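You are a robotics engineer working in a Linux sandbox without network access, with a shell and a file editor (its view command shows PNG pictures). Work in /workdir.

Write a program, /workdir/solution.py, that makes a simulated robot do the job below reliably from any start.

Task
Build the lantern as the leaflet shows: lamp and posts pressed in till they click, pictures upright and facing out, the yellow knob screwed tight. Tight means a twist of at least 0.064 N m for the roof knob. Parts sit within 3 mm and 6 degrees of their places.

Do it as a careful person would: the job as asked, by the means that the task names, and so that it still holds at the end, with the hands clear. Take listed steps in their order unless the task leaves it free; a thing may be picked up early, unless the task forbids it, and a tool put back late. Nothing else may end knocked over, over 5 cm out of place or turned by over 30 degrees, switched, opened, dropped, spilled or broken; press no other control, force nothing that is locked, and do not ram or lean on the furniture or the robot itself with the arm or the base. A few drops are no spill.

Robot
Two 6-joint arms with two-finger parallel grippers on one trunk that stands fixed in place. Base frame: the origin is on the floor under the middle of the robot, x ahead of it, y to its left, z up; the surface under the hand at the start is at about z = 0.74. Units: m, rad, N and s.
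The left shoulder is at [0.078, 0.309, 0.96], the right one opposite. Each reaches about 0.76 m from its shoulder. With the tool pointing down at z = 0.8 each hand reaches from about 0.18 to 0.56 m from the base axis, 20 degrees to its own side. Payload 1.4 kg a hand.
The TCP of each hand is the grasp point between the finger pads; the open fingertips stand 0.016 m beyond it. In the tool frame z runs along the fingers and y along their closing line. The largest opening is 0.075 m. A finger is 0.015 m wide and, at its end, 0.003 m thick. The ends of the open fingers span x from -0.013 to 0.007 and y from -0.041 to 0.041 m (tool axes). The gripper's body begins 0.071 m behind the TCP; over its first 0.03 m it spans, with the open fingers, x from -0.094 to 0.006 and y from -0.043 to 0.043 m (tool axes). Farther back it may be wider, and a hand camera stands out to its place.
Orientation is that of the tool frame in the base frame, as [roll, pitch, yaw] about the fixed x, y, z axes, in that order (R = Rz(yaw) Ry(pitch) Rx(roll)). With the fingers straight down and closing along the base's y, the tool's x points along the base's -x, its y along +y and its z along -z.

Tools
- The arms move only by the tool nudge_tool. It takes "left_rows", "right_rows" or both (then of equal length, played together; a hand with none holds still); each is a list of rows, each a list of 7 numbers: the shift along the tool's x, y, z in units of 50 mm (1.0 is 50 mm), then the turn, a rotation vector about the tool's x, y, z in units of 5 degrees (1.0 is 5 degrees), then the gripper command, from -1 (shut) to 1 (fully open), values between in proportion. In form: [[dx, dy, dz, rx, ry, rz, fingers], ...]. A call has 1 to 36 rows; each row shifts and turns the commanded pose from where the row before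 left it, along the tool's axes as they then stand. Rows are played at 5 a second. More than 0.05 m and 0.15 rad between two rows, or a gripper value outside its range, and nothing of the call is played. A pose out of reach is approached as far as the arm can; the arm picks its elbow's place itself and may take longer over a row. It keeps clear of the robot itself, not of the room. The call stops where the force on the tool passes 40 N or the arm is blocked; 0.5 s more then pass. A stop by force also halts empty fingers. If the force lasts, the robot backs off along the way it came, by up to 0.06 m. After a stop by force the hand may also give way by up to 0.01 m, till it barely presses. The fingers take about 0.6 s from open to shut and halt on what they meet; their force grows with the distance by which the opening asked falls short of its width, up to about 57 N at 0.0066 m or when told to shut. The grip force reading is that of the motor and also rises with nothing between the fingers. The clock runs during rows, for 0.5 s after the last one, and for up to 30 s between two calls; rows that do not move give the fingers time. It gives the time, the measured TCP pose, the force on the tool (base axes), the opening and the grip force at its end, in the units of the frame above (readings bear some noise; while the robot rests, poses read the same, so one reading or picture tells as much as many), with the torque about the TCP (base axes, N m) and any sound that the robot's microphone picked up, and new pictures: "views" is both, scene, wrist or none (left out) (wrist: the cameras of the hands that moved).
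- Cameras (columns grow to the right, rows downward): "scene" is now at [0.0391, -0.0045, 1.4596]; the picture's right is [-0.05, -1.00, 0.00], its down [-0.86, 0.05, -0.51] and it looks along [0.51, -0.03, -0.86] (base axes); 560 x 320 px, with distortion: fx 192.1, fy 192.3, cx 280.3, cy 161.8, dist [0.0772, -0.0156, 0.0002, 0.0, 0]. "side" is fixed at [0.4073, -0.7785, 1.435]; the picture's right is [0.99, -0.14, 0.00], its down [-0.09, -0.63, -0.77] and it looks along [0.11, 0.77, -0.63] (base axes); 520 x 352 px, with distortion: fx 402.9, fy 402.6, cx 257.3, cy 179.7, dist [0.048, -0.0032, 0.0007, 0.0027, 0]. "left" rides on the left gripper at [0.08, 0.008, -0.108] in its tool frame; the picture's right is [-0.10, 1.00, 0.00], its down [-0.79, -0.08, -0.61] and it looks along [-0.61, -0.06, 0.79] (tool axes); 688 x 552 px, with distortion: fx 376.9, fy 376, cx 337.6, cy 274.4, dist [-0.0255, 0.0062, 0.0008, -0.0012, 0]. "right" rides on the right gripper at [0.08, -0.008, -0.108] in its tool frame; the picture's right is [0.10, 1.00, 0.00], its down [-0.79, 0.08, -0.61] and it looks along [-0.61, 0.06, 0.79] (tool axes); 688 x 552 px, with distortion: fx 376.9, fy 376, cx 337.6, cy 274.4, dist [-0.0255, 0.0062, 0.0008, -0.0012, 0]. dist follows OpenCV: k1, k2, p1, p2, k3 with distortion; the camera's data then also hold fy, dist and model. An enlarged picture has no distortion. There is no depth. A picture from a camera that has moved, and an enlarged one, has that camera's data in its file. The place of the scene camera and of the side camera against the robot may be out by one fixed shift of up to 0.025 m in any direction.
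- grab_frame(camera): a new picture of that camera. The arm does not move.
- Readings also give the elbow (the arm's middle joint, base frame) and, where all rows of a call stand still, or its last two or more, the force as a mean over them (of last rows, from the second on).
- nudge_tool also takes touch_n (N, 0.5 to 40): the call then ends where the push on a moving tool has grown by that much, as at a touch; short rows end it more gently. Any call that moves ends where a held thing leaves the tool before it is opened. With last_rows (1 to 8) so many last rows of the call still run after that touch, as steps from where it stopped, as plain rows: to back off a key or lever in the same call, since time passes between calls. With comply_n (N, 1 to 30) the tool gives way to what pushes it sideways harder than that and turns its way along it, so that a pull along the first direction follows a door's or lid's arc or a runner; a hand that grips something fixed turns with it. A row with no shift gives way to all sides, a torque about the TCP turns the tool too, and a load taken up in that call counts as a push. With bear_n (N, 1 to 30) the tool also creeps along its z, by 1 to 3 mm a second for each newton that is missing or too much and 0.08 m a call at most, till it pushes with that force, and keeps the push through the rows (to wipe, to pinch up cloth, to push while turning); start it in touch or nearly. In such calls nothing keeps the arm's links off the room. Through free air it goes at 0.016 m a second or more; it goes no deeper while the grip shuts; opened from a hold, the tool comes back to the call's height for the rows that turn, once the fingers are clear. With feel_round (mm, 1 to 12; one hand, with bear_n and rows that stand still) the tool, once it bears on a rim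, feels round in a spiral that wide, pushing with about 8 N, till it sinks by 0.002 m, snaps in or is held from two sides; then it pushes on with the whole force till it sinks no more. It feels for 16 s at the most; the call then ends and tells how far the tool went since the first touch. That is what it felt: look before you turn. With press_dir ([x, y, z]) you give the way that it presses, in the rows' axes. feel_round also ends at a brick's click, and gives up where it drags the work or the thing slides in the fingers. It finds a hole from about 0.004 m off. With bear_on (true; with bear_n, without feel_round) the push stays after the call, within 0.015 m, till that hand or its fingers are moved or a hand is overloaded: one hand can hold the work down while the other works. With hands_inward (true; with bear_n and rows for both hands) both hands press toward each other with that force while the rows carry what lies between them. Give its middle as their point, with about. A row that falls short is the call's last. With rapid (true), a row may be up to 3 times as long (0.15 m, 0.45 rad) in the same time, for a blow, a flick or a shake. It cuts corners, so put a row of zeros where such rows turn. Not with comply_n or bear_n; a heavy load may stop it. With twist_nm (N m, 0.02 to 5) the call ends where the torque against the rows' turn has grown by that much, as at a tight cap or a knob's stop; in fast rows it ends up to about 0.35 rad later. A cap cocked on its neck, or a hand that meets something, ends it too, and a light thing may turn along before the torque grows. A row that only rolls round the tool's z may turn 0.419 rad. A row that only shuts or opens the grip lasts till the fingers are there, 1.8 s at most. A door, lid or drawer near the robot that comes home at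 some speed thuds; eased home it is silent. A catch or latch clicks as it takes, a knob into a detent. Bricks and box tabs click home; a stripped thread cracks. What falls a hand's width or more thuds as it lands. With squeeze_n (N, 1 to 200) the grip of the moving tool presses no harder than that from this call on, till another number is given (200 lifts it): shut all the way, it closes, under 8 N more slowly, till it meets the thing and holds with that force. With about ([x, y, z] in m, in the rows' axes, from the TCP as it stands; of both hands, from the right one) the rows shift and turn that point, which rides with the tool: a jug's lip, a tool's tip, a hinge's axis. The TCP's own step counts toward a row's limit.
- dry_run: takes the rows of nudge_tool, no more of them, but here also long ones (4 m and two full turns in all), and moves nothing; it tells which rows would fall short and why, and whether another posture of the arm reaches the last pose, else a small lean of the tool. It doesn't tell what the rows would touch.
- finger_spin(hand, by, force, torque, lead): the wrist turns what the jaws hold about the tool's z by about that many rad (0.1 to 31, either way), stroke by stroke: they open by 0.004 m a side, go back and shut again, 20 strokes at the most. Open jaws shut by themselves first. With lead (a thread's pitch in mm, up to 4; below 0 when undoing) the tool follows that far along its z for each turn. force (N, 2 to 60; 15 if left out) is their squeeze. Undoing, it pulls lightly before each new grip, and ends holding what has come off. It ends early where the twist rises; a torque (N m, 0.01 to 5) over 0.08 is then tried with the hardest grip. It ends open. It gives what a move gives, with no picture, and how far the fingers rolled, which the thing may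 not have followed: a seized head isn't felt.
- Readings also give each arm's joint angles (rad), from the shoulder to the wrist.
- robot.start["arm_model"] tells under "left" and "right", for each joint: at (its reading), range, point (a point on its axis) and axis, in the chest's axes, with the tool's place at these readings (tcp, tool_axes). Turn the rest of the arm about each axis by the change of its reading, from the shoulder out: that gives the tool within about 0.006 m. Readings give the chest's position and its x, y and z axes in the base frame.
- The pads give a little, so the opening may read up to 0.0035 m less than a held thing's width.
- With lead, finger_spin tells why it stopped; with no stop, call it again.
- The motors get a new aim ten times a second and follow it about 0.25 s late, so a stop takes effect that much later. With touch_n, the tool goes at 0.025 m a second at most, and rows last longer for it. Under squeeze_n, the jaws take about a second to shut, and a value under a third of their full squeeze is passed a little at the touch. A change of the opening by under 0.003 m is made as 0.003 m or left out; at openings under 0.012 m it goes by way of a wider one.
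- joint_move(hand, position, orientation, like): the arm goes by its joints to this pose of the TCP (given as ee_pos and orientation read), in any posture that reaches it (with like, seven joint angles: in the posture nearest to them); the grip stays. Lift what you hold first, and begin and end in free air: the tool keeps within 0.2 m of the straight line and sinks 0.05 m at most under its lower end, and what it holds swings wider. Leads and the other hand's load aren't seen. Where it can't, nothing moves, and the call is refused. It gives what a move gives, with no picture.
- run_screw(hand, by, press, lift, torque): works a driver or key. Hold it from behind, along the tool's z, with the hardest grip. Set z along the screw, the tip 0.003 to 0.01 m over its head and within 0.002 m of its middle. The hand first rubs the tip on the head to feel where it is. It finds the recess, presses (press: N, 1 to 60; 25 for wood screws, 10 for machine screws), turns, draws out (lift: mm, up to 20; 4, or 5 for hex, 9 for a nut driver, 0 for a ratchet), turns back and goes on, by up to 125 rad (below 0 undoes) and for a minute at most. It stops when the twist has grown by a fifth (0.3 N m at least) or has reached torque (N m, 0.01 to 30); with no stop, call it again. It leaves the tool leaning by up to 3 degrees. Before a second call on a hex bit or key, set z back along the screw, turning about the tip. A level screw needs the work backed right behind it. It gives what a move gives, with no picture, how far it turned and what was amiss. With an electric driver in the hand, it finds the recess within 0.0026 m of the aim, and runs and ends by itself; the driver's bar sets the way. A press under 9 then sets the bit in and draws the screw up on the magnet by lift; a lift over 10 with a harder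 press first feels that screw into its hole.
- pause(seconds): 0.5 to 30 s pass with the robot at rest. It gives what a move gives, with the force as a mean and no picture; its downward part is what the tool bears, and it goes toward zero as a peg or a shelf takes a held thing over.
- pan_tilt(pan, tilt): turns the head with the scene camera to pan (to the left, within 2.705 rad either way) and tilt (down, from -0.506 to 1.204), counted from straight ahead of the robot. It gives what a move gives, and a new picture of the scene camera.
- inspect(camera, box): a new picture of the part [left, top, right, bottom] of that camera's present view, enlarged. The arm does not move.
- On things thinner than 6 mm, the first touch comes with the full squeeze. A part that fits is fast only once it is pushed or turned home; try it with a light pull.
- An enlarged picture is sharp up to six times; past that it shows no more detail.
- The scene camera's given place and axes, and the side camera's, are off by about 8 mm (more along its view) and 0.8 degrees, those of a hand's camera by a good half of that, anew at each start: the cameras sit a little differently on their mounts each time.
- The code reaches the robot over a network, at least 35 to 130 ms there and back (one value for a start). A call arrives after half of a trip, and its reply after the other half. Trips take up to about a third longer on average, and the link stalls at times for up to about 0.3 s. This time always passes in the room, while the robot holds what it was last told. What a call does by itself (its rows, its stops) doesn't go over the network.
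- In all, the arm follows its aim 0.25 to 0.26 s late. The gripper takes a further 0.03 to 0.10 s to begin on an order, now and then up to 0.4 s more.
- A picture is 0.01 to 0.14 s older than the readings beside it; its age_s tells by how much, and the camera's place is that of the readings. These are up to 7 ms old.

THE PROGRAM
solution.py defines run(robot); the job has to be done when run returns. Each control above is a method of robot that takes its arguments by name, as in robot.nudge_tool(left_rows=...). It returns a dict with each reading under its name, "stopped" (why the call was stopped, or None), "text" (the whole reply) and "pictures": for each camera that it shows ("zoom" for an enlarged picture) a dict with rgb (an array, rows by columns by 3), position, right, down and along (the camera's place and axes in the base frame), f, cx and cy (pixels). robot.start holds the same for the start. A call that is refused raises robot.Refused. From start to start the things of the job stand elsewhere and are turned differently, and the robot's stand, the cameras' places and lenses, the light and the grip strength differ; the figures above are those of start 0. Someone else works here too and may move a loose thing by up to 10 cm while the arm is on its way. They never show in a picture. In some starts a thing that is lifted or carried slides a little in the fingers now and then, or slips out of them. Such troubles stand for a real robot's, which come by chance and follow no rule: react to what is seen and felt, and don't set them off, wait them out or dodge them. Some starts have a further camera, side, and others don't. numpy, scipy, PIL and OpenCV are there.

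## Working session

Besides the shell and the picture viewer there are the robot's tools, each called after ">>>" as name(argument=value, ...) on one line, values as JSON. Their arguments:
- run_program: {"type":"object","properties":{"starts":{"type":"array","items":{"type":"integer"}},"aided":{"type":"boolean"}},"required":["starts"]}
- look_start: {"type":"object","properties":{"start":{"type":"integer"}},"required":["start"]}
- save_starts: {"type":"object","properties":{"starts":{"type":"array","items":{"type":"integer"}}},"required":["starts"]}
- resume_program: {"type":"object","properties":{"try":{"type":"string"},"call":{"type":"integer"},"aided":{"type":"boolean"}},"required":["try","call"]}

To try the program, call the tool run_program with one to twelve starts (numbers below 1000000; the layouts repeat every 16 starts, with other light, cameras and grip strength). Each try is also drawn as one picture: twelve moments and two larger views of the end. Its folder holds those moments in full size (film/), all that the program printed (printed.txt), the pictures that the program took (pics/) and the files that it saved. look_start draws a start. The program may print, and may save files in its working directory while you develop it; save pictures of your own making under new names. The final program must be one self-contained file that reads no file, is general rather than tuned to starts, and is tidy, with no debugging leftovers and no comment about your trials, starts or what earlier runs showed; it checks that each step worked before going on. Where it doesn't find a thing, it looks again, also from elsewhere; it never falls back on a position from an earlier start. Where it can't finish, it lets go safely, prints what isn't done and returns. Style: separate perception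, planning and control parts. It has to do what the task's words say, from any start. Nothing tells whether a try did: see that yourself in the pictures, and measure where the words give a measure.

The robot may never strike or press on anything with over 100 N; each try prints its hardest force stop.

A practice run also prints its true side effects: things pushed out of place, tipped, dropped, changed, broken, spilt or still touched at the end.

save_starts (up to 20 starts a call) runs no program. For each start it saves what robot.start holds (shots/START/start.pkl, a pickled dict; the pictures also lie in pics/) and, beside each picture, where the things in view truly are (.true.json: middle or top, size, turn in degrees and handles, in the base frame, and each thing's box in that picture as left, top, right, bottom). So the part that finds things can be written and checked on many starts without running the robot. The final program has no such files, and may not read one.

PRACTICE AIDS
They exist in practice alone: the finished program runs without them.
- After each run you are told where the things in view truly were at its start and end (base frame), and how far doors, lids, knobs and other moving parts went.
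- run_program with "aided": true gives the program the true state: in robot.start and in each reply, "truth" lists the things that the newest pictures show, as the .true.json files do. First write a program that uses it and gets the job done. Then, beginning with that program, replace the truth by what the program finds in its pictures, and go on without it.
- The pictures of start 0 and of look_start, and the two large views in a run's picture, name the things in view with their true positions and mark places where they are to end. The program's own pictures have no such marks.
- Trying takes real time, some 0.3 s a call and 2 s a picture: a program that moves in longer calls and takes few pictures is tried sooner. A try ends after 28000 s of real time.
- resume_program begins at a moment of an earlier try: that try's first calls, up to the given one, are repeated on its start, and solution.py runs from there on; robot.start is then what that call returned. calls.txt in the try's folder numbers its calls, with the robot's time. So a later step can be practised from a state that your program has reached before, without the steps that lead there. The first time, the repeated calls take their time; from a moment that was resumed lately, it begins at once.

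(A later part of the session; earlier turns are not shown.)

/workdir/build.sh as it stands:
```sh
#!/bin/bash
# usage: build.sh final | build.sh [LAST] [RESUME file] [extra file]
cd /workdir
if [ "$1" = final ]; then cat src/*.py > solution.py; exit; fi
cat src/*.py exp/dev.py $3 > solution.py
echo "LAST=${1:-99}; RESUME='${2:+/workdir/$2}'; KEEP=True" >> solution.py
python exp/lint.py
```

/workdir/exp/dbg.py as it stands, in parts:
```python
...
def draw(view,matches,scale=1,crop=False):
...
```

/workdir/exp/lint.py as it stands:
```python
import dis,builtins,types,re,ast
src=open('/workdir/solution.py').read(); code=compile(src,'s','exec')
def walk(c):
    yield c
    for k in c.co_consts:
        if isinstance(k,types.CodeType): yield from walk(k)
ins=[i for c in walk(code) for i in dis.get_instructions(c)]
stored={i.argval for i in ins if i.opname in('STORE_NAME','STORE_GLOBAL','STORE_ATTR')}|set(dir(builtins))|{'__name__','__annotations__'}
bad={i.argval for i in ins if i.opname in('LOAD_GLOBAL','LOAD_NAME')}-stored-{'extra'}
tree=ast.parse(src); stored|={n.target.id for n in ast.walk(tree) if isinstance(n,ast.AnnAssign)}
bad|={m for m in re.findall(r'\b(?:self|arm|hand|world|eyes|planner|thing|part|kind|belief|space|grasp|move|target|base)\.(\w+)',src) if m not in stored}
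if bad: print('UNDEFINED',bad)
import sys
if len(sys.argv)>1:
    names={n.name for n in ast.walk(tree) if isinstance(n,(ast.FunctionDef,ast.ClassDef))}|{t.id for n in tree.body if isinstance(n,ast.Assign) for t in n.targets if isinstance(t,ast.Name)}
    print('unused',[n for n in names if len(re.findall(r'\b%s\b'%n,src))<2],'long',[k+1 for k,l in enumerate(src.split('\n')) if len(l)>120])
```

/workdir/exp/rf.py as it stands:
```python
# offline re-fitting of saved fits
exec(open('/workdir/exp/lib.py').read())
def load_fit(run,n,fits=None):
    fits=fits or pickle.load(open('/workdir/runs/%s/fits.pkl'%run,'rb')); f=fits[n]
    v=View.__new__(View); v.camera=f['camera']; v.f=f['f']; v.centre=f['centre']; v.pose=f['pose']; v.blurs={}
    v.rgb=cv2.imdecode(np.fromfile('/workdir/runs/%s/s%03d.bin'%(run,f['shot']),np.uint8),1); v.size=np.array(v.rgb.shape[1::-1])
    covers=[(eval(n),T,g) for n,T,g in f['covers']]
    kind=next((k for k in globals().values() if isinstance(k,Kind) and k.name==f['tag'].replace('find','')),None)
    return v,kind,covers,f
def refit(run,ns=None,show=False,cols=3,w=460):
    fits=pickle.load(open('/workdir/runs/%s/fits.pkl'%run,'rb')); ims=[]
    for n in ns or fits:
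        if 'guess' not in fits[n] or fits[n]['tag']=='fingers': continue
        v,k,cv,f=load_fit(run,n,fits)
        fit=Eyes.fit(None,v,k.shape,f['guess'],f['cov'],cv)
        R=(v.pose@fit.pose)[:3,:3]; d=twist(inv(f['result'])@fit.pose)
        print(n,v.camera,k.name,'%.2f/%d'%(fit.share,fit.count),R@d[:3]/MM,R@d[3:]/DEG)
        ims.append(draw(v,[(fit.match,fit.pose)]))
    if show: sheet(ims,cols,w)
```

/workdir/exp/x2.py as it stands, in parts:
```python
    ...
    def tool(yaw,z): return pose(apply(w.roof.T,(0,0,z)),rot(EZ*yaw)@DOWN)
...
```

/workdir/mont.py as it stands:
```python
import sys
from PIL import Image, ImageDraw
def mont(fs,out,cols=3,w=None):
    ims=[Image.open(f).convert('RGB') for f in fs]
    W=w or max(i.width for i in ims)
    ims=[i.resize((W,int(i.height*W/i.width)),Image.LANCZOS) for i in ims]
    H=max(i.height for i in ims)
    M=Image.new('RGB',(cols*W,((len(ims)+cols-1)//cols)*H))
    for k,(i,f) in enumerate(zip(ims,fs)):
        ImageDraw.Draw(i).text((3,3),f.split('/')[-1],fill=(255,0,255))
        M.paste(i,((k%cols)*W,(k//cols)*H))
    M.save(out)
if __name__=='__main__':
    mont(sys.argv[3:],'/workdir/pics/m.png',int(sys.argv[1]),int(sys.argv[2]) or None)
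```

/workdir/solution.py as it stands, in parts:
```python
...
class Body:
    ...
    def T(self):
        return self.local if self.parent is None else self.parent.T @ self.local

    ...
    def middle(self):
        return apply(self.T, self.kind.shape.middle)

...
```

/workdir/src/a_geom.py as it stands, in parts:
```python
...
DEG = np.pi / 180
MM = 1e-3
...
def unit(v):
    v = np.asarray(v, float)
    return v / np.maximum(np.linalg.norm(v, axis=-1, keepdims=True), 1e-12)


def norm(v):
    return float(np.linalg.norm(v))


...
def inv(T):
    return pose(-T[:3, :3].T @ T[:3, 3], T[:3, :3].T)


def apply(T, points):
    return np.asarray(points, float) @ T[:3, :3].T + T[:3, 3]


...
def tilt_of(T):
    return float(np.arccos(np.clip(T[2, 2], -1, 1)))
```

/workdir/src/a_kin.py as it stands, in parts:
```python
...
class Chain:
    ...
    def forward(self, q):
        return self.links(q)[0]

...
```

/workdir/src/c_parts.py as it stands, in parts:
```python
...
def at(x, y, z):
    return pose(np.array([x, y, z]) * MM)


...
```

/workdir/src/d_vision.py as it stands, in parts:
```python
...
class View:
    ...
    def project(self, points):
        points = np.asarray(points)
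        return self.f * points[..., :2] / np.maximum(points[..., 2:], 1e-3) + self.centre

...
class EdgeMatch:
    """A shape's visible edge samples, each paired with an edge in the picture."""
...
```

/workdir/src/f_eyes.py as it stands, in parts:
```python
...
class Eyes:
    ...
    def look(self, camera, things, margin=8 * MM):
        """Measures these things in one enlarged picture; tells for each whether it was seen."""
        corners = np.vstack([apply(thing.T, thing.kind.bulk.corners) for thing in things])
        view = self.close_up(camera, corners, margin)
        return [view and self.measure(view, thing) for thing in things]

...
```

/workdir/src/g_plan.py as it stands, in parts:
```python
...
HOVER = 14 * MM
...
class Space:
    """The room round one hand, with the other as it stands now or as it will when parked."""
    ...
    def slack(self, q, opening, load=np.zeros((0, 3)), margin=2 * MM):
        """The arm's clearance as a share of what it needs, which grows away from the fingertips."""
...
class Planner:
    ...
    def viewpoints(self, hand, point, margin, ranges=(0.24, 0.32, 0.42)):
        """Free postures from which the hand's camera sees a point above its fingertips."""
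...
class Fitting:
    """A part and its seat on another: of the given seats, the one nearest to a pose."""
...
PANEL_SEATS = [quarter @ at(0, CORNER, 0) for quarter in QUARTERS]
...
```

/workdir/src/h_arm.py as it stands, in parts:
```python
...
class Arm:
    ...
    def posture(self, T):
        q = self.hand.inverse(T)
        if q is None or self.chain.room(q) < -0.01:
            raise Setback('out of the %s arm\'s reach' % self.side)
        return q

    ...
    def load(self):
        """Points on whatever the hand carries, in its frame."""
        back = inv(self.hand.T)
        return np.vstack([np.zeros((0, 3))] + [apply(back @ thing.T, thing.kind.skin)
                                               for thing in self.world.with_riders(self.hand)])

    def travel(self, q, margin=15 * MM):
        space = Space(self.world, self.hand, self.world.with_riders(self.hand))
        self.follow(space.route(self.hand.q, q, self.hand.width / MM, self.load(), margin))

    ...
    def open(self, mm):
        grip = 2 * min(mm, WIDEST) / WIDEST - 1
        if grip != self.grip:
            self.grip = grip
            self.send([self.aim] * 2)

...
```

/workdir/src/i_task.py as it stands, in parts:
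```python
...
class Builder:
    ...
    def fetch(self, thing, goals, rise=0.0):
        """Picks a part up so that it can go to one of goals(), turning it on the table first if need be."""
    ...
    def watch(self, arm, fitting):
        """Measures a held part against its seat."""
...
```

```bash
cd /workdir && cat runs/033*/log.txt | cut -c1-170 | sed "s/  */ /g; s/\[0.30[0-9], -0.10[0-9], //g" | grep -v "TRUTH\|settle\|SETB\| post ok"
```

```text
[616] ALL DONE
[617] >> nudge_tool ['stopped in row 8 (right hand): the torque grew by the amount asked; the commanded pose is ']
[618] GO 1.0 12 {'twist_nm': 0.15} rolled 0.49 lag -3 [0.05, -0.09, -0.01]
[619] truth [('base', 0.753], 32.0, 0), ('roof', 0.883], -58.0, 0), ('knob', 0.922], 80.0, 0)]
[627] v001 left base NOT SEEN 0.60/16 [] [-2.6 -1.6 0.9] [-0.3 -0. -0.8]
[627] v004 left post NOT SEEN 0.12/90 [] [ 3.8 2. -0.2] [ 0.2 0. -5.3]
[627] v005 left post NOT SEEN 0.00/0 [] [0. 0. 0.] [0. 0. 0.]
[627] v006 left roof NOT SEEN 0.64/204 [51] [ 0.8 -0.7 -4.2] [-0.4 -0.6 1.3]
[627] v007 left knob ok 0.84/114 [22] [ 1.3 0.4 -4.2] [-0.1 0.7 0.1]
[628] v008 left knob ok 0.75/122 [3] [ 0.2 0.3 -0.1] [-0.8 -0.4 0. ]
[630] v009 left base NOT SEEN 0.53/24 [] [0.5 0.6 0.4] [-0.1 0.1 1. ]
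[630] v010 left post NOT SEEN 0.76/21 [] [-0.5 2.2 -0.5] [0.1 0. 0.7]
[630] v012 left post NOT SEEN 0.00/0 [] [0. 0. 0.] [0. 0. 0.]
[630] v013 left post NOT SEEN 0.00/32 [] [0.6 0.7 0. ] [-0.3 0.1 0. ]
[630] v014 left roof ok 0.92/216 [10] [-1.9 -0.9 0.2] [-0.4 -0. 0. ]
[630] v015 left knob ok 0.96/150 [4] [-1. 0.3 0.4] [-0. 0.3 -0. ]
[631] v016 left knob ok 0.91/166 [6] [-1.3 0.3 0.8] [ 0.2 0.2 -0.1]
[633] v017 left base NOT SEEN 0.55/35 [] [ 0.7 3.7 -1.8] [0.3 0.2 0.2]
[633] v020 left post NOT SEEN 0.00/0 [] [0. 0. 0.] [0. 0. 0.]
[633] v021 left post NOT SEEN 0.00/0 [] [0. 0. 0.] [ 0. 0. -0.]
[633] v022 left roof ok 0.91/252 [20] [ 0.1 -1.5 2.3] [-0.5 -0.4 -0.4]
[633] v023 left knob ok 0.92/117 [3] [-0.5 0.1 0.2] [-0.3 0.2 -0.1]
[634] v024 left knob ok 0.97/125 [5] [-0.7 0.2 0.2] [-0.7 0.2 -0. ]
[636] v025 left base ok 0.76/45 [12] [ 2.2 -0.8 0.9] [-1. -0.1 0.8]
[636] v029 left post NOT SEEN 0.00/0 [] [0. 0. 0.] [0. 0. 0.]
[636] v030 left roof ok 0.89/305 [24] [ 0.5 1.3 -0.7] [-0.1 -0. -0.5]
[636] v031 left knob ok 0.77/110 [9] [0.2 0.5 0.6] [-0.9 -0.3 0. ]
[637] v032 left knob ok 0.73/118 [5] [0. 0.4 0.2] [-0.9 -0.1 -0. ]
[642] v033 right base ok 1.00/56 [12] [-1. 3. 1.7] [ 0.3 -0. 1. ]
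[642] v034 right post NOT SEEN 0.00/0 [] [0. 0. 0.] [0. 0. 0.]
[642] v038 right roof ok 0.84/232 [38] [-0.5 -1.7 -1. ] [ 0.1 0.2 -0.3]
[642] v039 right knob ok 0.89/111 [6] [-0.7 -0.5 0. ] [0.8 0.4 0.1]
[643] v040 right knob ok 0.88/115 [7] [-0.6 -0.7 0.2] [1. 0.4 0.1]
[646] v041 right base ok 0.98/63 [5] [-0.2 3. 1.2] [ 0.8 -0. 0.3]
[646] v044 right post NOT SEEN 0.00/0 [] [0. 0. 0.] [0. 0. 0.]
[646] v046 right roof ok 0.97/244 [18] [-1.2 -0.2 0.8] [-0. -0.2 -0.2]
[646] v047 right knob ok 0.94/160 [6] [-1.6 0.2 0.7] [-0. 0. 0.1]
[647] v048 right knob ok 0.97/173 [7] [-1.7 0.3 0.8] [0.1 0. 0.1]
[649] v049 right base ok 0.81/36 [2] [-1.3 -0.5 -1.3] [-0.2 -0.3 0.2]
[649] v050 right post NOT SEEN 0.00/0 [] [0. 0. 0.] [0. 0. 0.]
[649] v052 right post NOT SEEN 0.00/0 [] [0. 0. 0.] [0. 0. 0.]
[649] v054 right roof ok 0.91/247 [6] [-0.9 -0.6 0.3] [-0. 0.1 0. ]
[649] v055 right knob ok 0.83/110 [5] [-0.8 -0.5 -0. ] [ 0.4 -0.3 0. ]
[650] v056 right knob ok 0.87/114 [4] [-0.4 -0.5 -0. ] [-0.1 -0.4 -0. ]
[651] >> nudge_tool ['right hand out of reach, approached as far as the arm can: row 2 (row 2: the arm would mee']
[652] REFUSED joint_move it found no way there; nothing moved
[654] v057 scene base ok 0.94/128 [2] [0.1 0.2 0.1] [-0. -0.3 0.3]
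[654] v060 scene post NOT SEEN 0.00/0 [] [0. 0. 0.] [0. 0. 0.]
[654] v061 scene post NOT SEEN 0.00/0 [] [0. 0. 0.] [0. 0. 0.]
[654] v062 scene roof ok 1.00/201 [5] [-0.3 -0. 1.8] [ 0.1 -0.5 0.2]
[654] v063 scene knob ok 1.00/162 [4] [ 0. -0. 0.4] [0.1 0.7 0. ]
[657] v064 right roof ok 1.00/177 [9] [ 1. -1.8 1.3] [-0.4 -0.2 -0.2]
[657] v065 right knob ok 0.89/162 [3] [-0.3 -0.3 0.8] [0. 0.2 0. ]
[660] >> nudge_tool ['stopped in row 3 (right hand): the torque grew by the amount asked; the commanded pose is ']
[661] GO -0.4 20 {'twist_nm': 0.04} rolled -0.00 lag 1 [0.05, 0.05, 0.06]
[662] truth [('base', 0.753], 32.0, 0), ('roof', 0.883], -58.0, 0), ('knob', 0.921], 80.0, 0)]
[664] >> nudge_tool ['stopped in row 3 (right hand): the torque grew by the amount asked; the commanded pose is ']
[665] GO -0.4 20 {'twist_nm': 0.07} rolled -0.01 lag 1 [0.03, 0.11, -0.01]
[666] truth [('base', 0.753], 32.0, 0), ('roof', 0.883], -58.0, 0), ('knob', 0.921], 81.0, 0)]
[668] GO -0.4 20 {'twist_nm': 0.1} rolled -0.35 lag -15 [0.04, -0.17, -0.06]
[669] truth [('base', 0.753], 32.0, 0), ('roof', 0.883], -57.0, 0), ('knob', 0.921], 103.0, 0)]
[671] GO -0.4 20 {'twist_nm': 0.15} rolled -0.37 lag -8 [0.05, -0.02, -0.04]
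[672] truth [('base', 0.753], 32.0, 0), ('roof', 0.883], -57.0, 0), ('knob', 0.922], 126.0, 0)]
[674] GO 0.8 35 {'twist_nm': 0.04} rolled 0.71 lag 23 [-0.05, -0.02, 0.17]
[675] truth [('base', 0.753], 32.0, 0), ('roof', 0.883], -58.0, 0), ('knob', 0.921], 83.0, 0)]
[677] >> nudge_tool ['stopped in row 12 (right hand): the torque grew by the amount asked; the commanded pose is']
[678] GO 0.8 35 {'twist_nm': 0.07} rolled 0.16 lag 1 [0.03, 0.11, 0.02]
[679] truth [('base', 0.753], 32.0, 0), ('roof', 0.883], -58.0, 0), ('knob', 0.921], 80.0, 0)]
[681] >> nudge_tool ['stopped in row 3 (right hand): the torque grew by the amount asked; the commanded pose is ']
[682] GO 0.8 35 {'twist_nm': 0.1} rolled 0.01 lag 1 [-0.01, 0.11, 0.01]
[683] truth [('base', 0.753], 32.0, 0), ('roof', 0.883], -58.0, 0), ('knob', 0.921], 80.0, 0)]
[685] >> nudge_tool ['stopped in row 4 (right hand): the torque grew by the amount asked; the commanded pose is ']
[686] GO 0.8 35 {'twist_nm': 0.15} rolled 0.01 lag 1 [0.01, 0.11, 0.01]
[687] truth [('base', 0.753], 32.0, 0), ('roof', 0.883], -58.0, 0), ('knob', 0.921], 80.0, 0)]
[689] >> nudge_tool ['stopped in row 3 (right hand): the torque grew by the amount asked; the commanded pose is ']
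[690] GO 0.8 35 {'twist_nm': 0.2} rolled 0.00 lag 1 [-0.03, 0.04, -0.01]
[691] truth [('base', 0.753], 32.0, 0), ('roof', 0.883], -58.0, 0), ('knob', 0.921], 80.0, 0)]
[693] >> nudge_tool ['stopped in row 6 (right hand): the torque grew by the amount asked; the commanded pose is ']
[694] GO 0.8 35 {'twist_nm': 0.3} rolled 0.03 lag 1 [0.06, 0.07, 0.04]
[695] truth [('base', 0.753], 32.0, 0), ('roof', 0.883], -58.0, 0), ('knob', 0.921], 80.0, 0)]
[698] GO 0.5 10 {} rolled 0.38 lag 60 [0.02, 0.03, 0.48]
[699] truth [('base', 0.753], 9.0, 0), ('roof', 0.883], -82.0, 0), ('knob', 0.921], 56.0, 0)]
```

```bash
cd /workdir && cat > /tmp/a.py <<'EOF'
__name__='x'
exec(open('/workdir/exp/dims.py').read())
np.set_printoptions(precision=1,suppress=True)
run='033_start0'; fits=pickle.load(open('/workdir/runs/%s/fits.pkl'%run,'rb'))
def rel(a,b,seat):
    A,B=fits[a]['result'],fits[b]['result']; E=A@seat; ray=unit(E[:3,3]); d=(B-E)[:3,3]
    print(a,b,'dist %.0f along %.2f%% across %.2f'%(norm(E[:3,3])/MM,100*d@ray/norm(E[:3,3]),norm(d-ray*(d@ray))/MM),'tilt %.1f'%(tilt_of(inv(E)@B)/DEG),'elev %.0f'%(np.arcsin(-ray@E[:3,2])/DEG))
for a in (6,14,22,30,38,46,54): rel(a,a+2,at(0,0,54))
rel(64,65,at(0,0,54)); rel(62,63,at(0,0,54))
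for a in (25,33,41,49,57): rel(a,a+5,at(0,0,84))
EOF
python /tmp/a.py; R=runs/033_start0; python mont.py 3 520 $R/v006* $R/v008* $R/v030*; grep -h "out of reach" $R/*.txt | cut -c1-300
```

```text
6 8 dist 262 along -0.46% across 2.06 tilt 0.1 elev -4
14 16 dist 224 along -0.40% across 0.25 tilt 0.2 elev 32
22 24 dist 241 along -0.13% across 0.29 tilt 0.5 elev 16
30 32 dist 263 along 0.25% across 0.75 tilt 1.1 elev -2
38 40 dist 250 along 0.13% across 0.54 tilt 0.8 elev 11
46 48 dist 223 along -0.40% across 0.15 tilt 0.1 elev 30
54 56 dist 243 along 0.07% across 0.34 tilt 0.7 elev 15
64 65 dist 174 along -0.36% across 0.06 tilt 0.1 elev 62
62 63 dist 613 along 0.21% across 0.62 tilt 1.0 elev 63
25 30 dist 269 along -0.74% across 0.96 tilt 1.0 elev 11
33 38 dist 267 along -0.50% across 0.43 tilt 0.3 elev 22
41 46 dist 256 along -0.72% across 0.56 tilt 0.3 elev 40
49 54 dist 262 along -0.29% across 1.03 tilt 0.6 elev 27
57 62 dist 663 along -0.33% across 1.03 tilt 0.3 elev 65
[651]     >> nudge_tool ['right hand out of reach, approached as far as the arm can: row 2 (row 2: the arm would mee']
[652]   SETBACK the right arm was stopped: out of reach
```

View /workdir/pics/m.png

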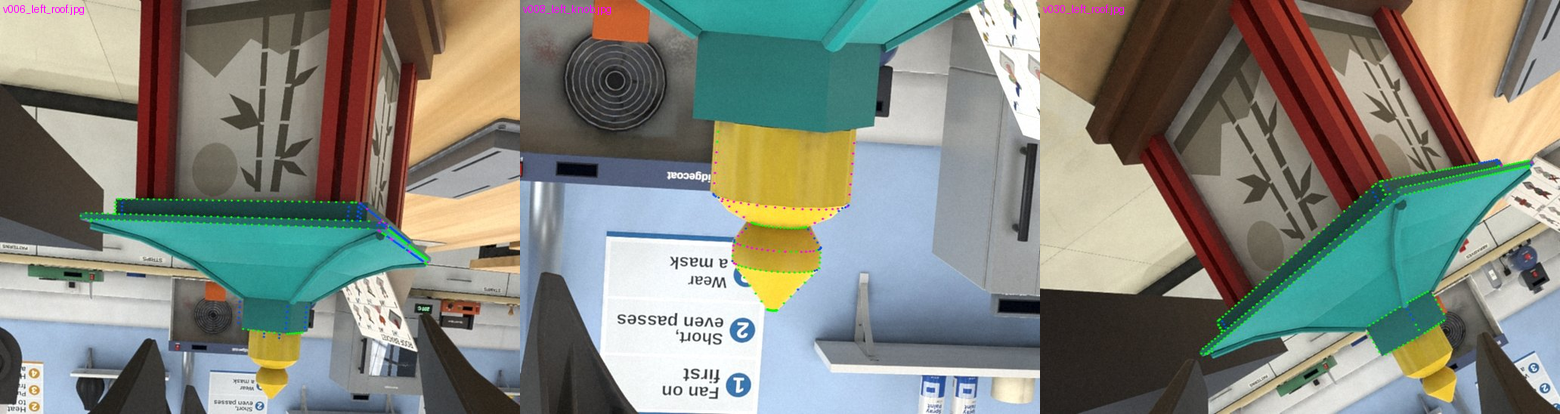

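```bash
cd /workdir && grep "panel" runs/028_start0/log.txt | grep "v0[3-6]" | cut -c1-120; cat > /tmp/a.py <<'EOF'
__name__='x'
exec(open('/workdir/exp/dims.py').read())
np.set_printoptions(precision=1,suppress=True)
run='028_start0'; fits=pickle.load(open('/workdir/runs/%s/fits.pkl'%run,'rb')); ims=[]
for n in (32,33,34,39,43):
    v,k,cv,f=load_fit(run,n,fits); T=f['result']; im=draw(v,[(EdgeMatch(v,k.shape,T,2,cv,True),T)],2)
    c=int(2*v.project(apply(T,k.shape.middle))[0]); ims.append(im[:1000,c-130:c+130])
cv2.imwrite('/workdir/pics/m.png',np.hstack(ims)[:,:,::-1])
EOF
python /tmp/a.py
```

```text
[283]     v030 right panel ok 1.00/77 [3] [-1.  -1.  -1.3] [ 1.1 -1.5 -0.3]
[287]     v032 right panel ok 1.00/180 [1] [-1.7  1.5 -1.1] [0.4 0.5 0.2]
[293]     v033 right panel ok 0.78/144 [2] [ 0.7  0.8 -0.2] [ 0.1 -0.1  0.1]
[297]     v034 right panel ok 0.98/147 [0] [-0.1  1.   0.1] [0.5 0.1 0. ]
[300]     v035 right panel ok 0.94/136 [1] [-0.2 -0.4  0.1] [-0.2  0.1 -0.2]
[302]     v039 right panel ok 0.94/138 [0] [-0.1 -0.2  0.1] [-0.   0.1 -0.1]
[305]     v043 right panel ok 0.98/135 [0] [-0.3 -0.3  0.2] [-0.1  0.1 -0. ]
[307]     v047 right panel ok 1.00/70 [0] [-0.2 -0.2  0.1] [-0.  0. -0.]
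[309]     v051 right panel NOT SEEN 1.00/16 [] [-0.   0.   0.1] [-0.   0.   0.1]
[315]     v056 right panel ok 0.96/76 [0] [-0.1  0.1  0.8] [-0.1  0.1  0.2]
[319]     v058 right panel ok 0.99/185 [1] [ 1.2 -0.4  1. ] [ 0.1 -0.2  0.1]
[324]     v059 right panel ok 0.82/146 [1] [ 0.4 -0.3  0.7] [-0.1 -0.1  0.1]
[328]     v060 right panel ok 1.00/147 [1] [-0.1  1.   0.5] [ 0.7  0.1 -0.3]
[330]     v061 right panel ok 0.90/139 [0] [ 0.6 -0.3  0.4] [-0.1 -0.2 -0.3]
[334]     v065 right panel ok 0.87/131 [1] [ 0.8 -0.9  0.2] [-0.4 -0.4  0. ]
[337]     v069 right panel ok 0.91/130 [1] [ 1.1 -1.2  0.1] [-0.5 -0.5  0.1]
```

View /workdir/pics/m.png

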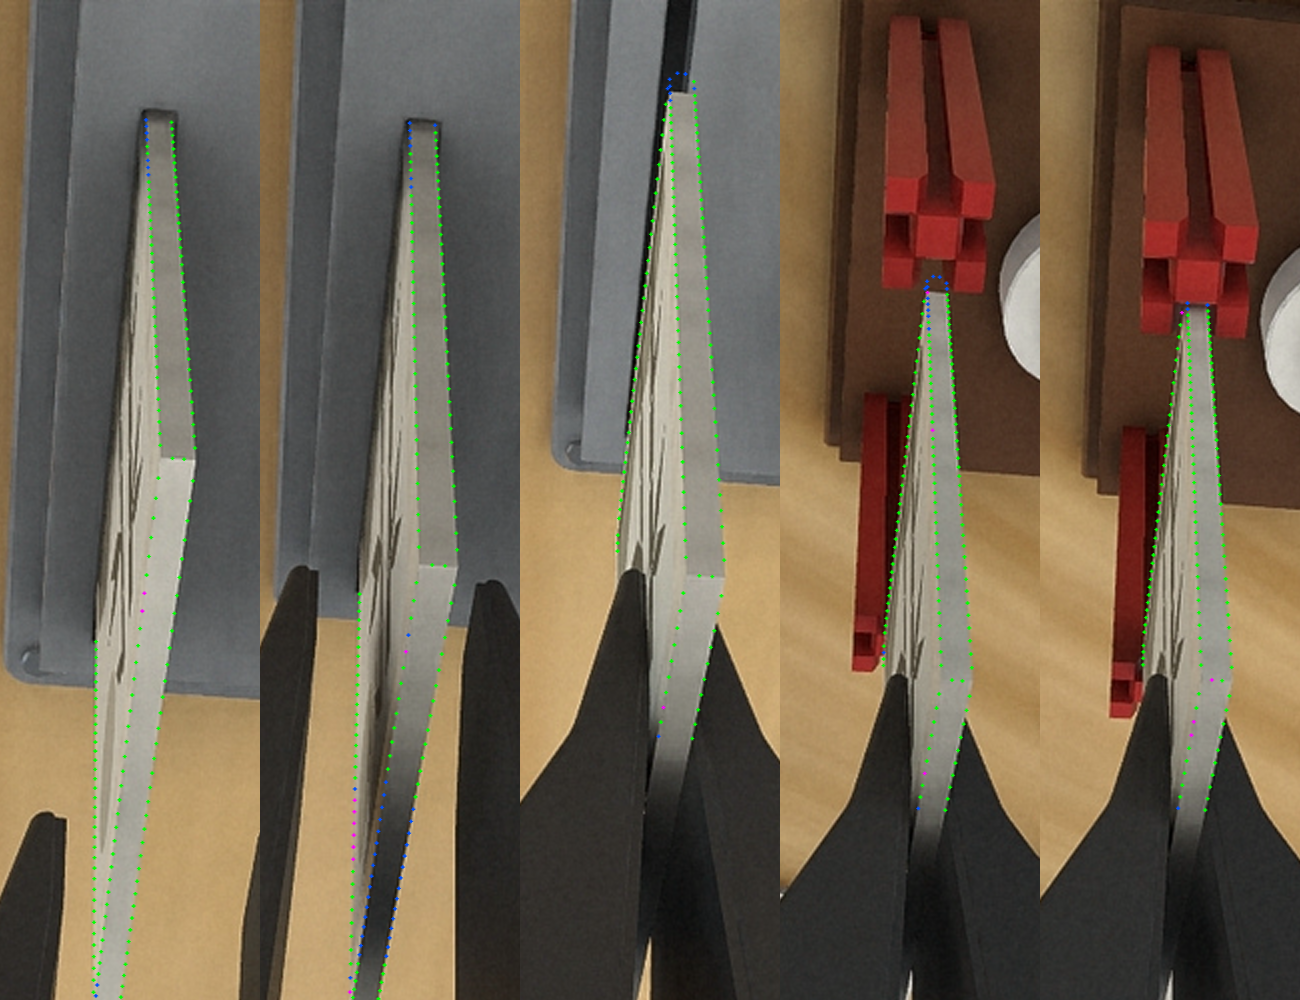

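```bash
cd /workdir && sed -i '/^def extra/,$d' exp/x2.py; cat >> exp/x2.py <<'EOF'
def extra(b):
    w=b.world; p=min(w.panels,key=lambda p:p.middle[0])
    arm,goal=b.fetch(p,lambda:[w.base.T@s for s in PANEL_SEATS],.092)
    f=Fitting(p,w.base,PANEL_SEATS,goal); arm.travel(arm.posture(f.tool(f.entry+HOVER))); b.watch(arm,f)
    b.eyes.look('scene',[p,w.base,*w.posts])
    hh=w.hands['left']; a=b.arms[hh]; a.open(75); c=apply(p.T,(0,0,.02))
    P=b.planner.viewpoints(hh,c,25*MM,(.22,.27,.33)); mount=w.cameras['left'].local
    P=[q for q in P if Space(w,hh).slack(q,75,margin=.02)>1]
    q=max(P,key=lambda q:abs(unit((hh.forward(q)@mount)[:3,3]-c)@p.T[:3,1]))
    a.travel(q,20*MM); b.eyes.look('left',[p],15*MM)
EOF
./build.sh 9 runs/027_start0/state_242.pkl exp/x2.py
```

```text
(no output)
```

>>> resume_program(try="027_start0", call=242)

```text
start 0: the program ran to its end; ended at 537 s after 20 calls; force stops 0; side effects: ln panel0 is still touched; picture: runs/034_start0/film.png
truly, at the start (base frame, m): lantern base middle [0.39, -0.094, 0.753], turned 53.0 degrees; picture panel middle [0.5, -0.28, 0.789], turned -90.0 degrees; picture panel middle [0.56, -0.28, 0.789], turned -90.0 degrees; picture panel middle [0.5, -0.39, 0.789], turned -90.0 degrees; picture panel middle [0.56, -0.39, 0.789], turned -90.0 degrees; lantern roof middle [0.356, -0.31, 0.772], turned -94.0 degrees; corner post middle [0.53, 0.195, 0.798], turned -90.0 degrees; corner post middle [0.53, 0.145, 0.798], turned -90.0 degrees; corner post middle [0.53, 0.095, 0.798], turned -90.0 degrees; corner post middle [0.53, 0.045, 0.798], turned -90.0 degrees; candle lamp middle [0.374, 0.146, 0.758], turned -130.0 degrees; roof knob middle [0.608, 0.269, 0.752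], turned 148.0 degrees
truly, at the end (base frame, m): lantern base middle [0.304, -0.104, 0.753], turned 32.0 degrees; picture panel middle [0.282, -0.067, 0.917], turned -148.0 degrees; picture panel middle [0.56, -0.28, 0.789], turned -90.0 degrees; picture panel middle [0.5, -0.39, 0.789], turned -90.0 degrees; picture panel middle [0.56, -0.39, 0.789], turned -90.0 degrees; lantern roof middle [0.356, -0.31, 0.772], turned -94.0 degrees; corner post middle [0.291, -0.162, 0.806], turned -146.0 degrees; corner post middle [0.362, -0.117, 0.806], turned -147.0 degrees; corner post middle [0.246, -0.091, 0.806], turned 123.0 degrees; corner post middle [0.317, -0.046, 0.806], turned -147.0 degrees; candle lamp middle [0.304, -0.104, 0.783], turned 122.0 degrees; roof knob middle [0.608, 0.269, 0.752], turned 148.0 degrees
END real 43s cpu 3s
```

```bash
cd /workdir && R=runs/034_start0; grep panel $R/log.txt | cut -c1-120; python mont.py 2 700 $R/v*scene_panel* $R/v*left_panel*
```

```text
[242]   PLAN panel from [ 498.  -277.3  788.8] right w3 c=0.5 tilt -10 yaw 90 -> [278. -66. 766.]  0.2s
[247]     v001 right panel ok 0.99/170 [0] [ 1.1 -0.5  1. ] [-0.2 -0.2  0.3]
[251]     v002 right panel ok 0.87/149 [1] [ 0.1 -1.   0.3] [-0.1 -0.1 -0.1]
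[256]     v003 right panel ok 0.96/134 [0] [ 0.2 -0.2  0.3] [-0.  -0.2 -0.2]
[258]     v004 right panel ok 0.97/135 [0] [-0.2 -0.1  0.2] [ 0.   0.1 -0. ]
[259]     v008 scene panel ok 0.89/104 [2] [ 0.4 -0.   0.2] [0.2 0.4 0.1]
[262]     v014 left panel ok 0.91/128 [0] [ 0.3  0.8 -0.2] [ 0.  -0.   0.1]
```

View /workdir/pics/m.png

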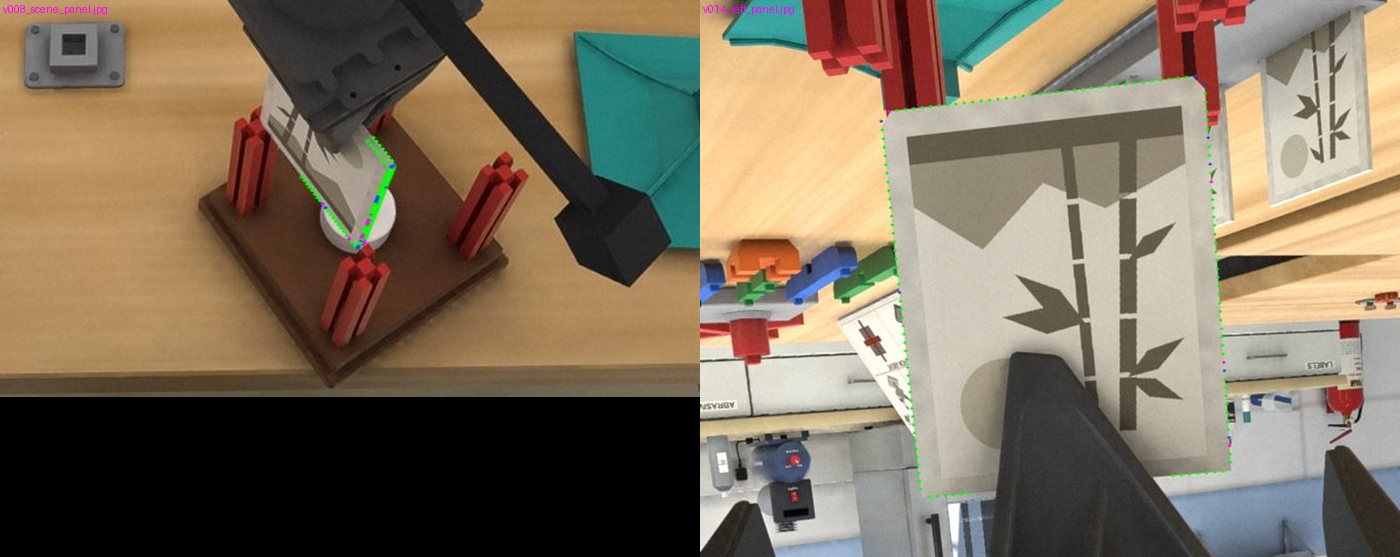

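```bash
cd /workdir && wc -l src/*.py exp/dev.py && cat src/h_arm.py
```

```text
    93 src/a_geom.py
    69 src/a_kin.py
   122 src/b_shapes.py
   141 src/c_parts.py
   208 src/d_vision.py
   223 src/e_world.py
   260 src/f_eyes.py
   393 src/g_plan.py
   219 src/h_arm.py
   319 src/i_task.py
   133 exp/dev.py
  2180 total


# ---------------------------------------------------------------- control

STIFFNESS = np.array([80, 80, 80, 9, 9, 9.0])
RUN_UP = np.array([10, 10, 10, 10, 0, 0]) * 1e-3
HINGES = np.array([0, 1, 1, 1, 0, 0])
GRAIN = np.repeat([1e-4, 1e-3], 3)
WIDEST = 75


class Friction:
    """How far each joint's aim has to lead the joint: a bias, and a band that turns with its way."""

    SCATTER = np.array([1, 2, 2.5, 3, 3, 3]) * 1e-3

    def __init__(self):
        self.values = np.c_[np.zeros(6), np.array([4, 12, 6, 7, 9, 7]) * 1e-3]
        self.P = np.tile(np.diag([0.01, 0.004]) ** 2, (6, 1, 1))

    def lead(self, way):
        return self.values[:, 0] + way * self.values[:, 1]

    def learn(self, way, lead, travel):
        h = np.c_[np.ones(6), way]
        Ph = np.einsum('jab,jb->ja', self.P, h) * (way != 0)[:, None]
        gain = Ph / ((Ph * h).sum(1) + self.SCATTER ** 2)[:, None]
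        self.values += gain * (lead - self.lead(way))[:, None]
        self.P -= gain[:, :, None] * Ph[:, None, :]
        self.P += np.diag([0.001 + 0.003 * min(travel / 0.3, 1), 0.0003]) ** 2 * (way != 0)[:, None, None]


class Arm:
    """Moves one hand to true poses, leading its soft joints by what they lag."""

    def __init__(self, robot, world, hand):
        self.robot, self.world, self.hand = robot, world, hand
        self.side, self.chain = hand.side, hand.chain
        self.friction = Friction()
        self.way = np.zeros(6)
        self.grip = 1.0
        self.aim = None
        self.clicks = 0

    def sense(self, reply):
        """Takes in the readings; joint angles and tool pose together are finer than either."""
        q = np.delete(reply[self.side + '_joint angles'], 2)
        R = Rotation.from_euler('xyz', reply[self.side + '_orientation']).as_matrix()
        T = self.chain.forward(q)
        weight = np.repeat([4.0, 0.6], 3)
        miss = np.r_[reply[self.side + '_ee_pos'] - T[:3, 3], rotvec(R @ T[:3, :3].T)] * weight
        rows = self.chain.jacobian(q) * weight[:, None]
        q = q + np.linalg.solve(rows.T @ rows + np.eye(6), rows.T @ miss)
        self.hand.arrive(q, self.way.copy(), reply[self.side + '_width'])
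        self.clicks += any(sound in str(reply.get('heard')) for sound in ('snap', 'click'))

    def take_over(self, reply):
        """Commands the pose that the hand is in, so that later rows start from a known aim."""
        self.sense(reply)
        self.aim = self.chain.forward(self.hand.q + self.friction.lead(0))
        angles = Rotation.from_matrix(self.aim[:3, :3]).as_euler('xyz')
        with suppress(self.robot.Refused):
            self.sense(self.robot.joint_move(hand=self.side, position=self.aim[:3, 3].tolist(),
                                             orientation=angles.tolist()))

    def send(self, aims, **options):
        """Plays these commanded poses, in rows as fine as the robot takes them; returns the last reply."""
        steps = []
        for a, b in zip([self.aim] + aims, aims):
            n = int(max(norm(part) for part in (twist(inv(a) @ b) / spread(48, 8)).reshape(2, 3))) + 1
            steps += [blend(a, b, (k + 1) / n) for k in range(n)]
        for first in range(0, len(steps), 36):
            rows = []
            for aim in steps[first:first + 36]:
                row = (twist(inv(self.aim) @ aim) / GRAIN).round() * GRAIN
                rows.append((row / spread(50, 5)).tolist() + [self.grip])
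                self.aim = self.aim @ untwist(row)
            reply = self.robot.nudge_tool(**{self.side + '_rows': rows}, **options)
            self.sense(reply)
            if reply['stopped'] or 'out of reach' in reply['text']:
                self.take_over(reply)
                raise Setback('the %s arm was stopped: %s' % (self.side, reply['stopped'] or 'out of reach'))
        return reply

    def ease(self, aim):
        return self.send([blend(self.aim, aim, s) for s in (0.3, 0.7, 0.93, 1)])

    def lag(self):
        aim = self.chain.inverse(self.aim)
        return self.friction.lead(self.way) if aim is None else aim - self.hand.q

    def burden(self, q, press=0.0):
        """The lead that bears the weight of what the hand carries, and presses down with a force."""
        weight = sum(thing.kind.weight for thing in self.world.with_riders(self.hand))
        return (weight - press) * self.chain.jacobian(q)[2] / STIFFNESS

    def lead(self, q, moving, press=0.0):
        aim = q + self.friction.lead(self.way * moving) + self.burden(q, press)
        return self.chain.forward(np.clip(aim, self.chain.range[:, 0] + 0.01, self.chain.range[:, 1] - 0.01))

    def glide(self, postures, free=True, press=0.0, **options):
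        """Moves through these postures, one for each row; in free air it learns the lag."""
        last = self.hand.q
        travel = abs(np.array(postures) - last).max(0)
        aims = []
        for q in postures:
            self.way = np.clip(self.way + (q - last) / 0.002, -1, 1)
            aims.append(self.lead(q, travel > 0, press))
            last = q
        self.send(aims + aims[-1:], **options)
        if free:
            if norm(self.chain.forward(last)[:3, 3] - self.chain.forward(self.hand.q)[:3, 3]) > 0.04:
                self.relax()
                raise Setback('the %s arm met something' % self.side)
            self.friction.learn(self.way * (travel > 0), self.lag() - self.burden(last), travel.max())

    def follow(self, *legs, pace=1.0, free=True):
        """Moves through each leg's postures, easing in and out."""
        postures = [self.hand.q]
        for leg in legs:
            path = np.vstack([np.linspace(a, b, 6) for a, b in zip(postures[-1:] + leg, leg)])
            tools = [self.chain.forward(q) for q in path]
            steps = np.array([twist(inv(a) @ b) / spread(30, 6) for a, b in zip(tools, tools[1:])])
            run = np.r_[0, np.linalg.norm(steps.reshape(-1, 2, 3), axis=2).max(1).cumsum()] / pace
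            postures += [np.array([np.interp(run[-1] * s * s * (3 - 2 * s), run, joint) for joint in path.T])
                         for s in np.linspace(0, 1, int(1.4 * run[-1]) + 4)[1:]]
        self.glide(postures[1:], free)

    def posture(self, T):
        q = self.hand.inverse(T)
        if q is None or self.chain.room(q) < -0.01:
            raise Setback('out of the %s arm\'s reach' % self.side)
        return q

    def straight(self, start, goal):
        n = int(distance_between(start, goal) / 0.008) + 1
        return [self.posture(blend(start, goal, (k + 1) / n)) for k in range(n)]

    def line(self, T, **how):
        self.follow(self.straight(self.hand.T, T), **how)

    def rise(self, height):
        """Goes straight up, as far as the arm allows."""
        space = Space(self.world, self.hand)
        while height > 5 * MM and space.room(self.hand.inverse(raised(self.hand.T, height))) < 0:
            height -= 3 * MM
        self.line(raised(self.hand.T, height), pace=0.4)

    def load(self):
        """Points on whatever the hand carries, in its frame."""
        back = inv(self.hand.T)
        return np.vstack([np.zeros((0, 3))] + [apply(back @ thing.T, thing.kind.skin)
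                                               for thing in self.world.with_riders(self.hand)])

    def travel(self, q, margin=15 * MM):
        space = Space(self.world, self.hand, self.world.with_riders(self.hand))
        self.follow(space.route(self.hand.q, q, self.hand.width / MM, self.load(), margin))

    def upward(self, T):
        """How the joints turn for each metre that the tool rises from T."""
        return (self.posture(T) - self.posture(raised(T, -MM))) / MM * HINGES

    def settle(self, T, tolerance, point=PAD, tries=6):
        """Comes down to T until this point of the tool stands true: always alike, so that friction repeats."""
        up = self.upward(T) * 10 * MM
        up = np.copysign(np.maximum(abs(up), RUN_UP), up + 0.0)
        weight = np.repeat([1.0, 0.02], 3)
        for attempt in range(tries):
            here = self.hand.T
            miss = np.r_[apply(T, point) - apply(here, point), rotvec(T @ inv(here))]
            askew = attempt < 3 and norm(miss[3:] * (1, 1, 1.4)) > 0.8 * DEG + 10 * tolerance
            if askew or norm(miss[:2]) > 5 * MM or abs(miss[2]) > 15 * MM:
                goal = self.posture(T)
            elif norm(miss[:3] * (1, 1, 0.4)) > tolerance:
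                rows = self.hand.jacobian(point) * weight[:, None] * (RUN_UP > 0)
                goal = self.hand.q + np.linalg.lstsq(rows, miss * weight, rcond=None)[0] * (RUN_UP > 0)
            else:
                return
            self.glide([(self.hand.q + goal + up) / 2] + [goal + up * s * s for s in np.linspace(1, 0, 11)])

    def sink(self, depth, point):
        """Goes on down slowly from where it settled; tells how far this point of the tool went."""
        start, aim, step = self.hand.T, self.hand.q + self.lag(), self.upward(self.hand.T)
        self.send([self.chain.forward(aim - step * s) for s in np.linspace(0, depth, int(depth / MM) + 3)[1:]])
        return (apply(start, point) - apply(self.hand.T, point))[2]

    def lower(self, height, **how):
        """Goes straight down from where it stands."""
        self.line(raised(self.hand.T, -height), **how)

    def push(self, force, point):
        """Presses down at a point of the tool, whatever the joints' friction takes."""
        return self.ease(self.lead(self.hand.q - force * self.hand.jacobian(point)[2] / STIFFNESS, HINGES))

    def relax(self):
        """Stops pressing on anything."""
        self.ease(self.chain.forward(self.hand.q + self.friction.lead(0)))

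    def open(self, mm):
        grip = 2 * min(mm, WIDEST) / WIDEST - 1
        if grip != self.grip:
            self.grip = grip
            self.send([self.aim] * 2)

    def close(self):
        """Shuts gently, then with full force; tells the opening in mm."""
        self.grip = -1.0
        self.send([self.aim] * 2, squeeze_n=20)
        self.send([self.aim] * 2, squeeze_n=200)
        return self.hand.width / MM

    def withdraw(self):
        """Parks without knowing the room: in and up first, then round to the side."""
        bearing = np.arctan2(*(self.hand.T[:3, 3] - self.chain.foot)[1::-1])
        self.follow([self.posture(parking(self.hand, bearing))], [self.posture(parking(self.hand))])

    def park(self):
        if distance_between(self.hand.T, parking(self.hand)) > 0.04:
            self.travel(self.posture(parking(self.hand)))
```

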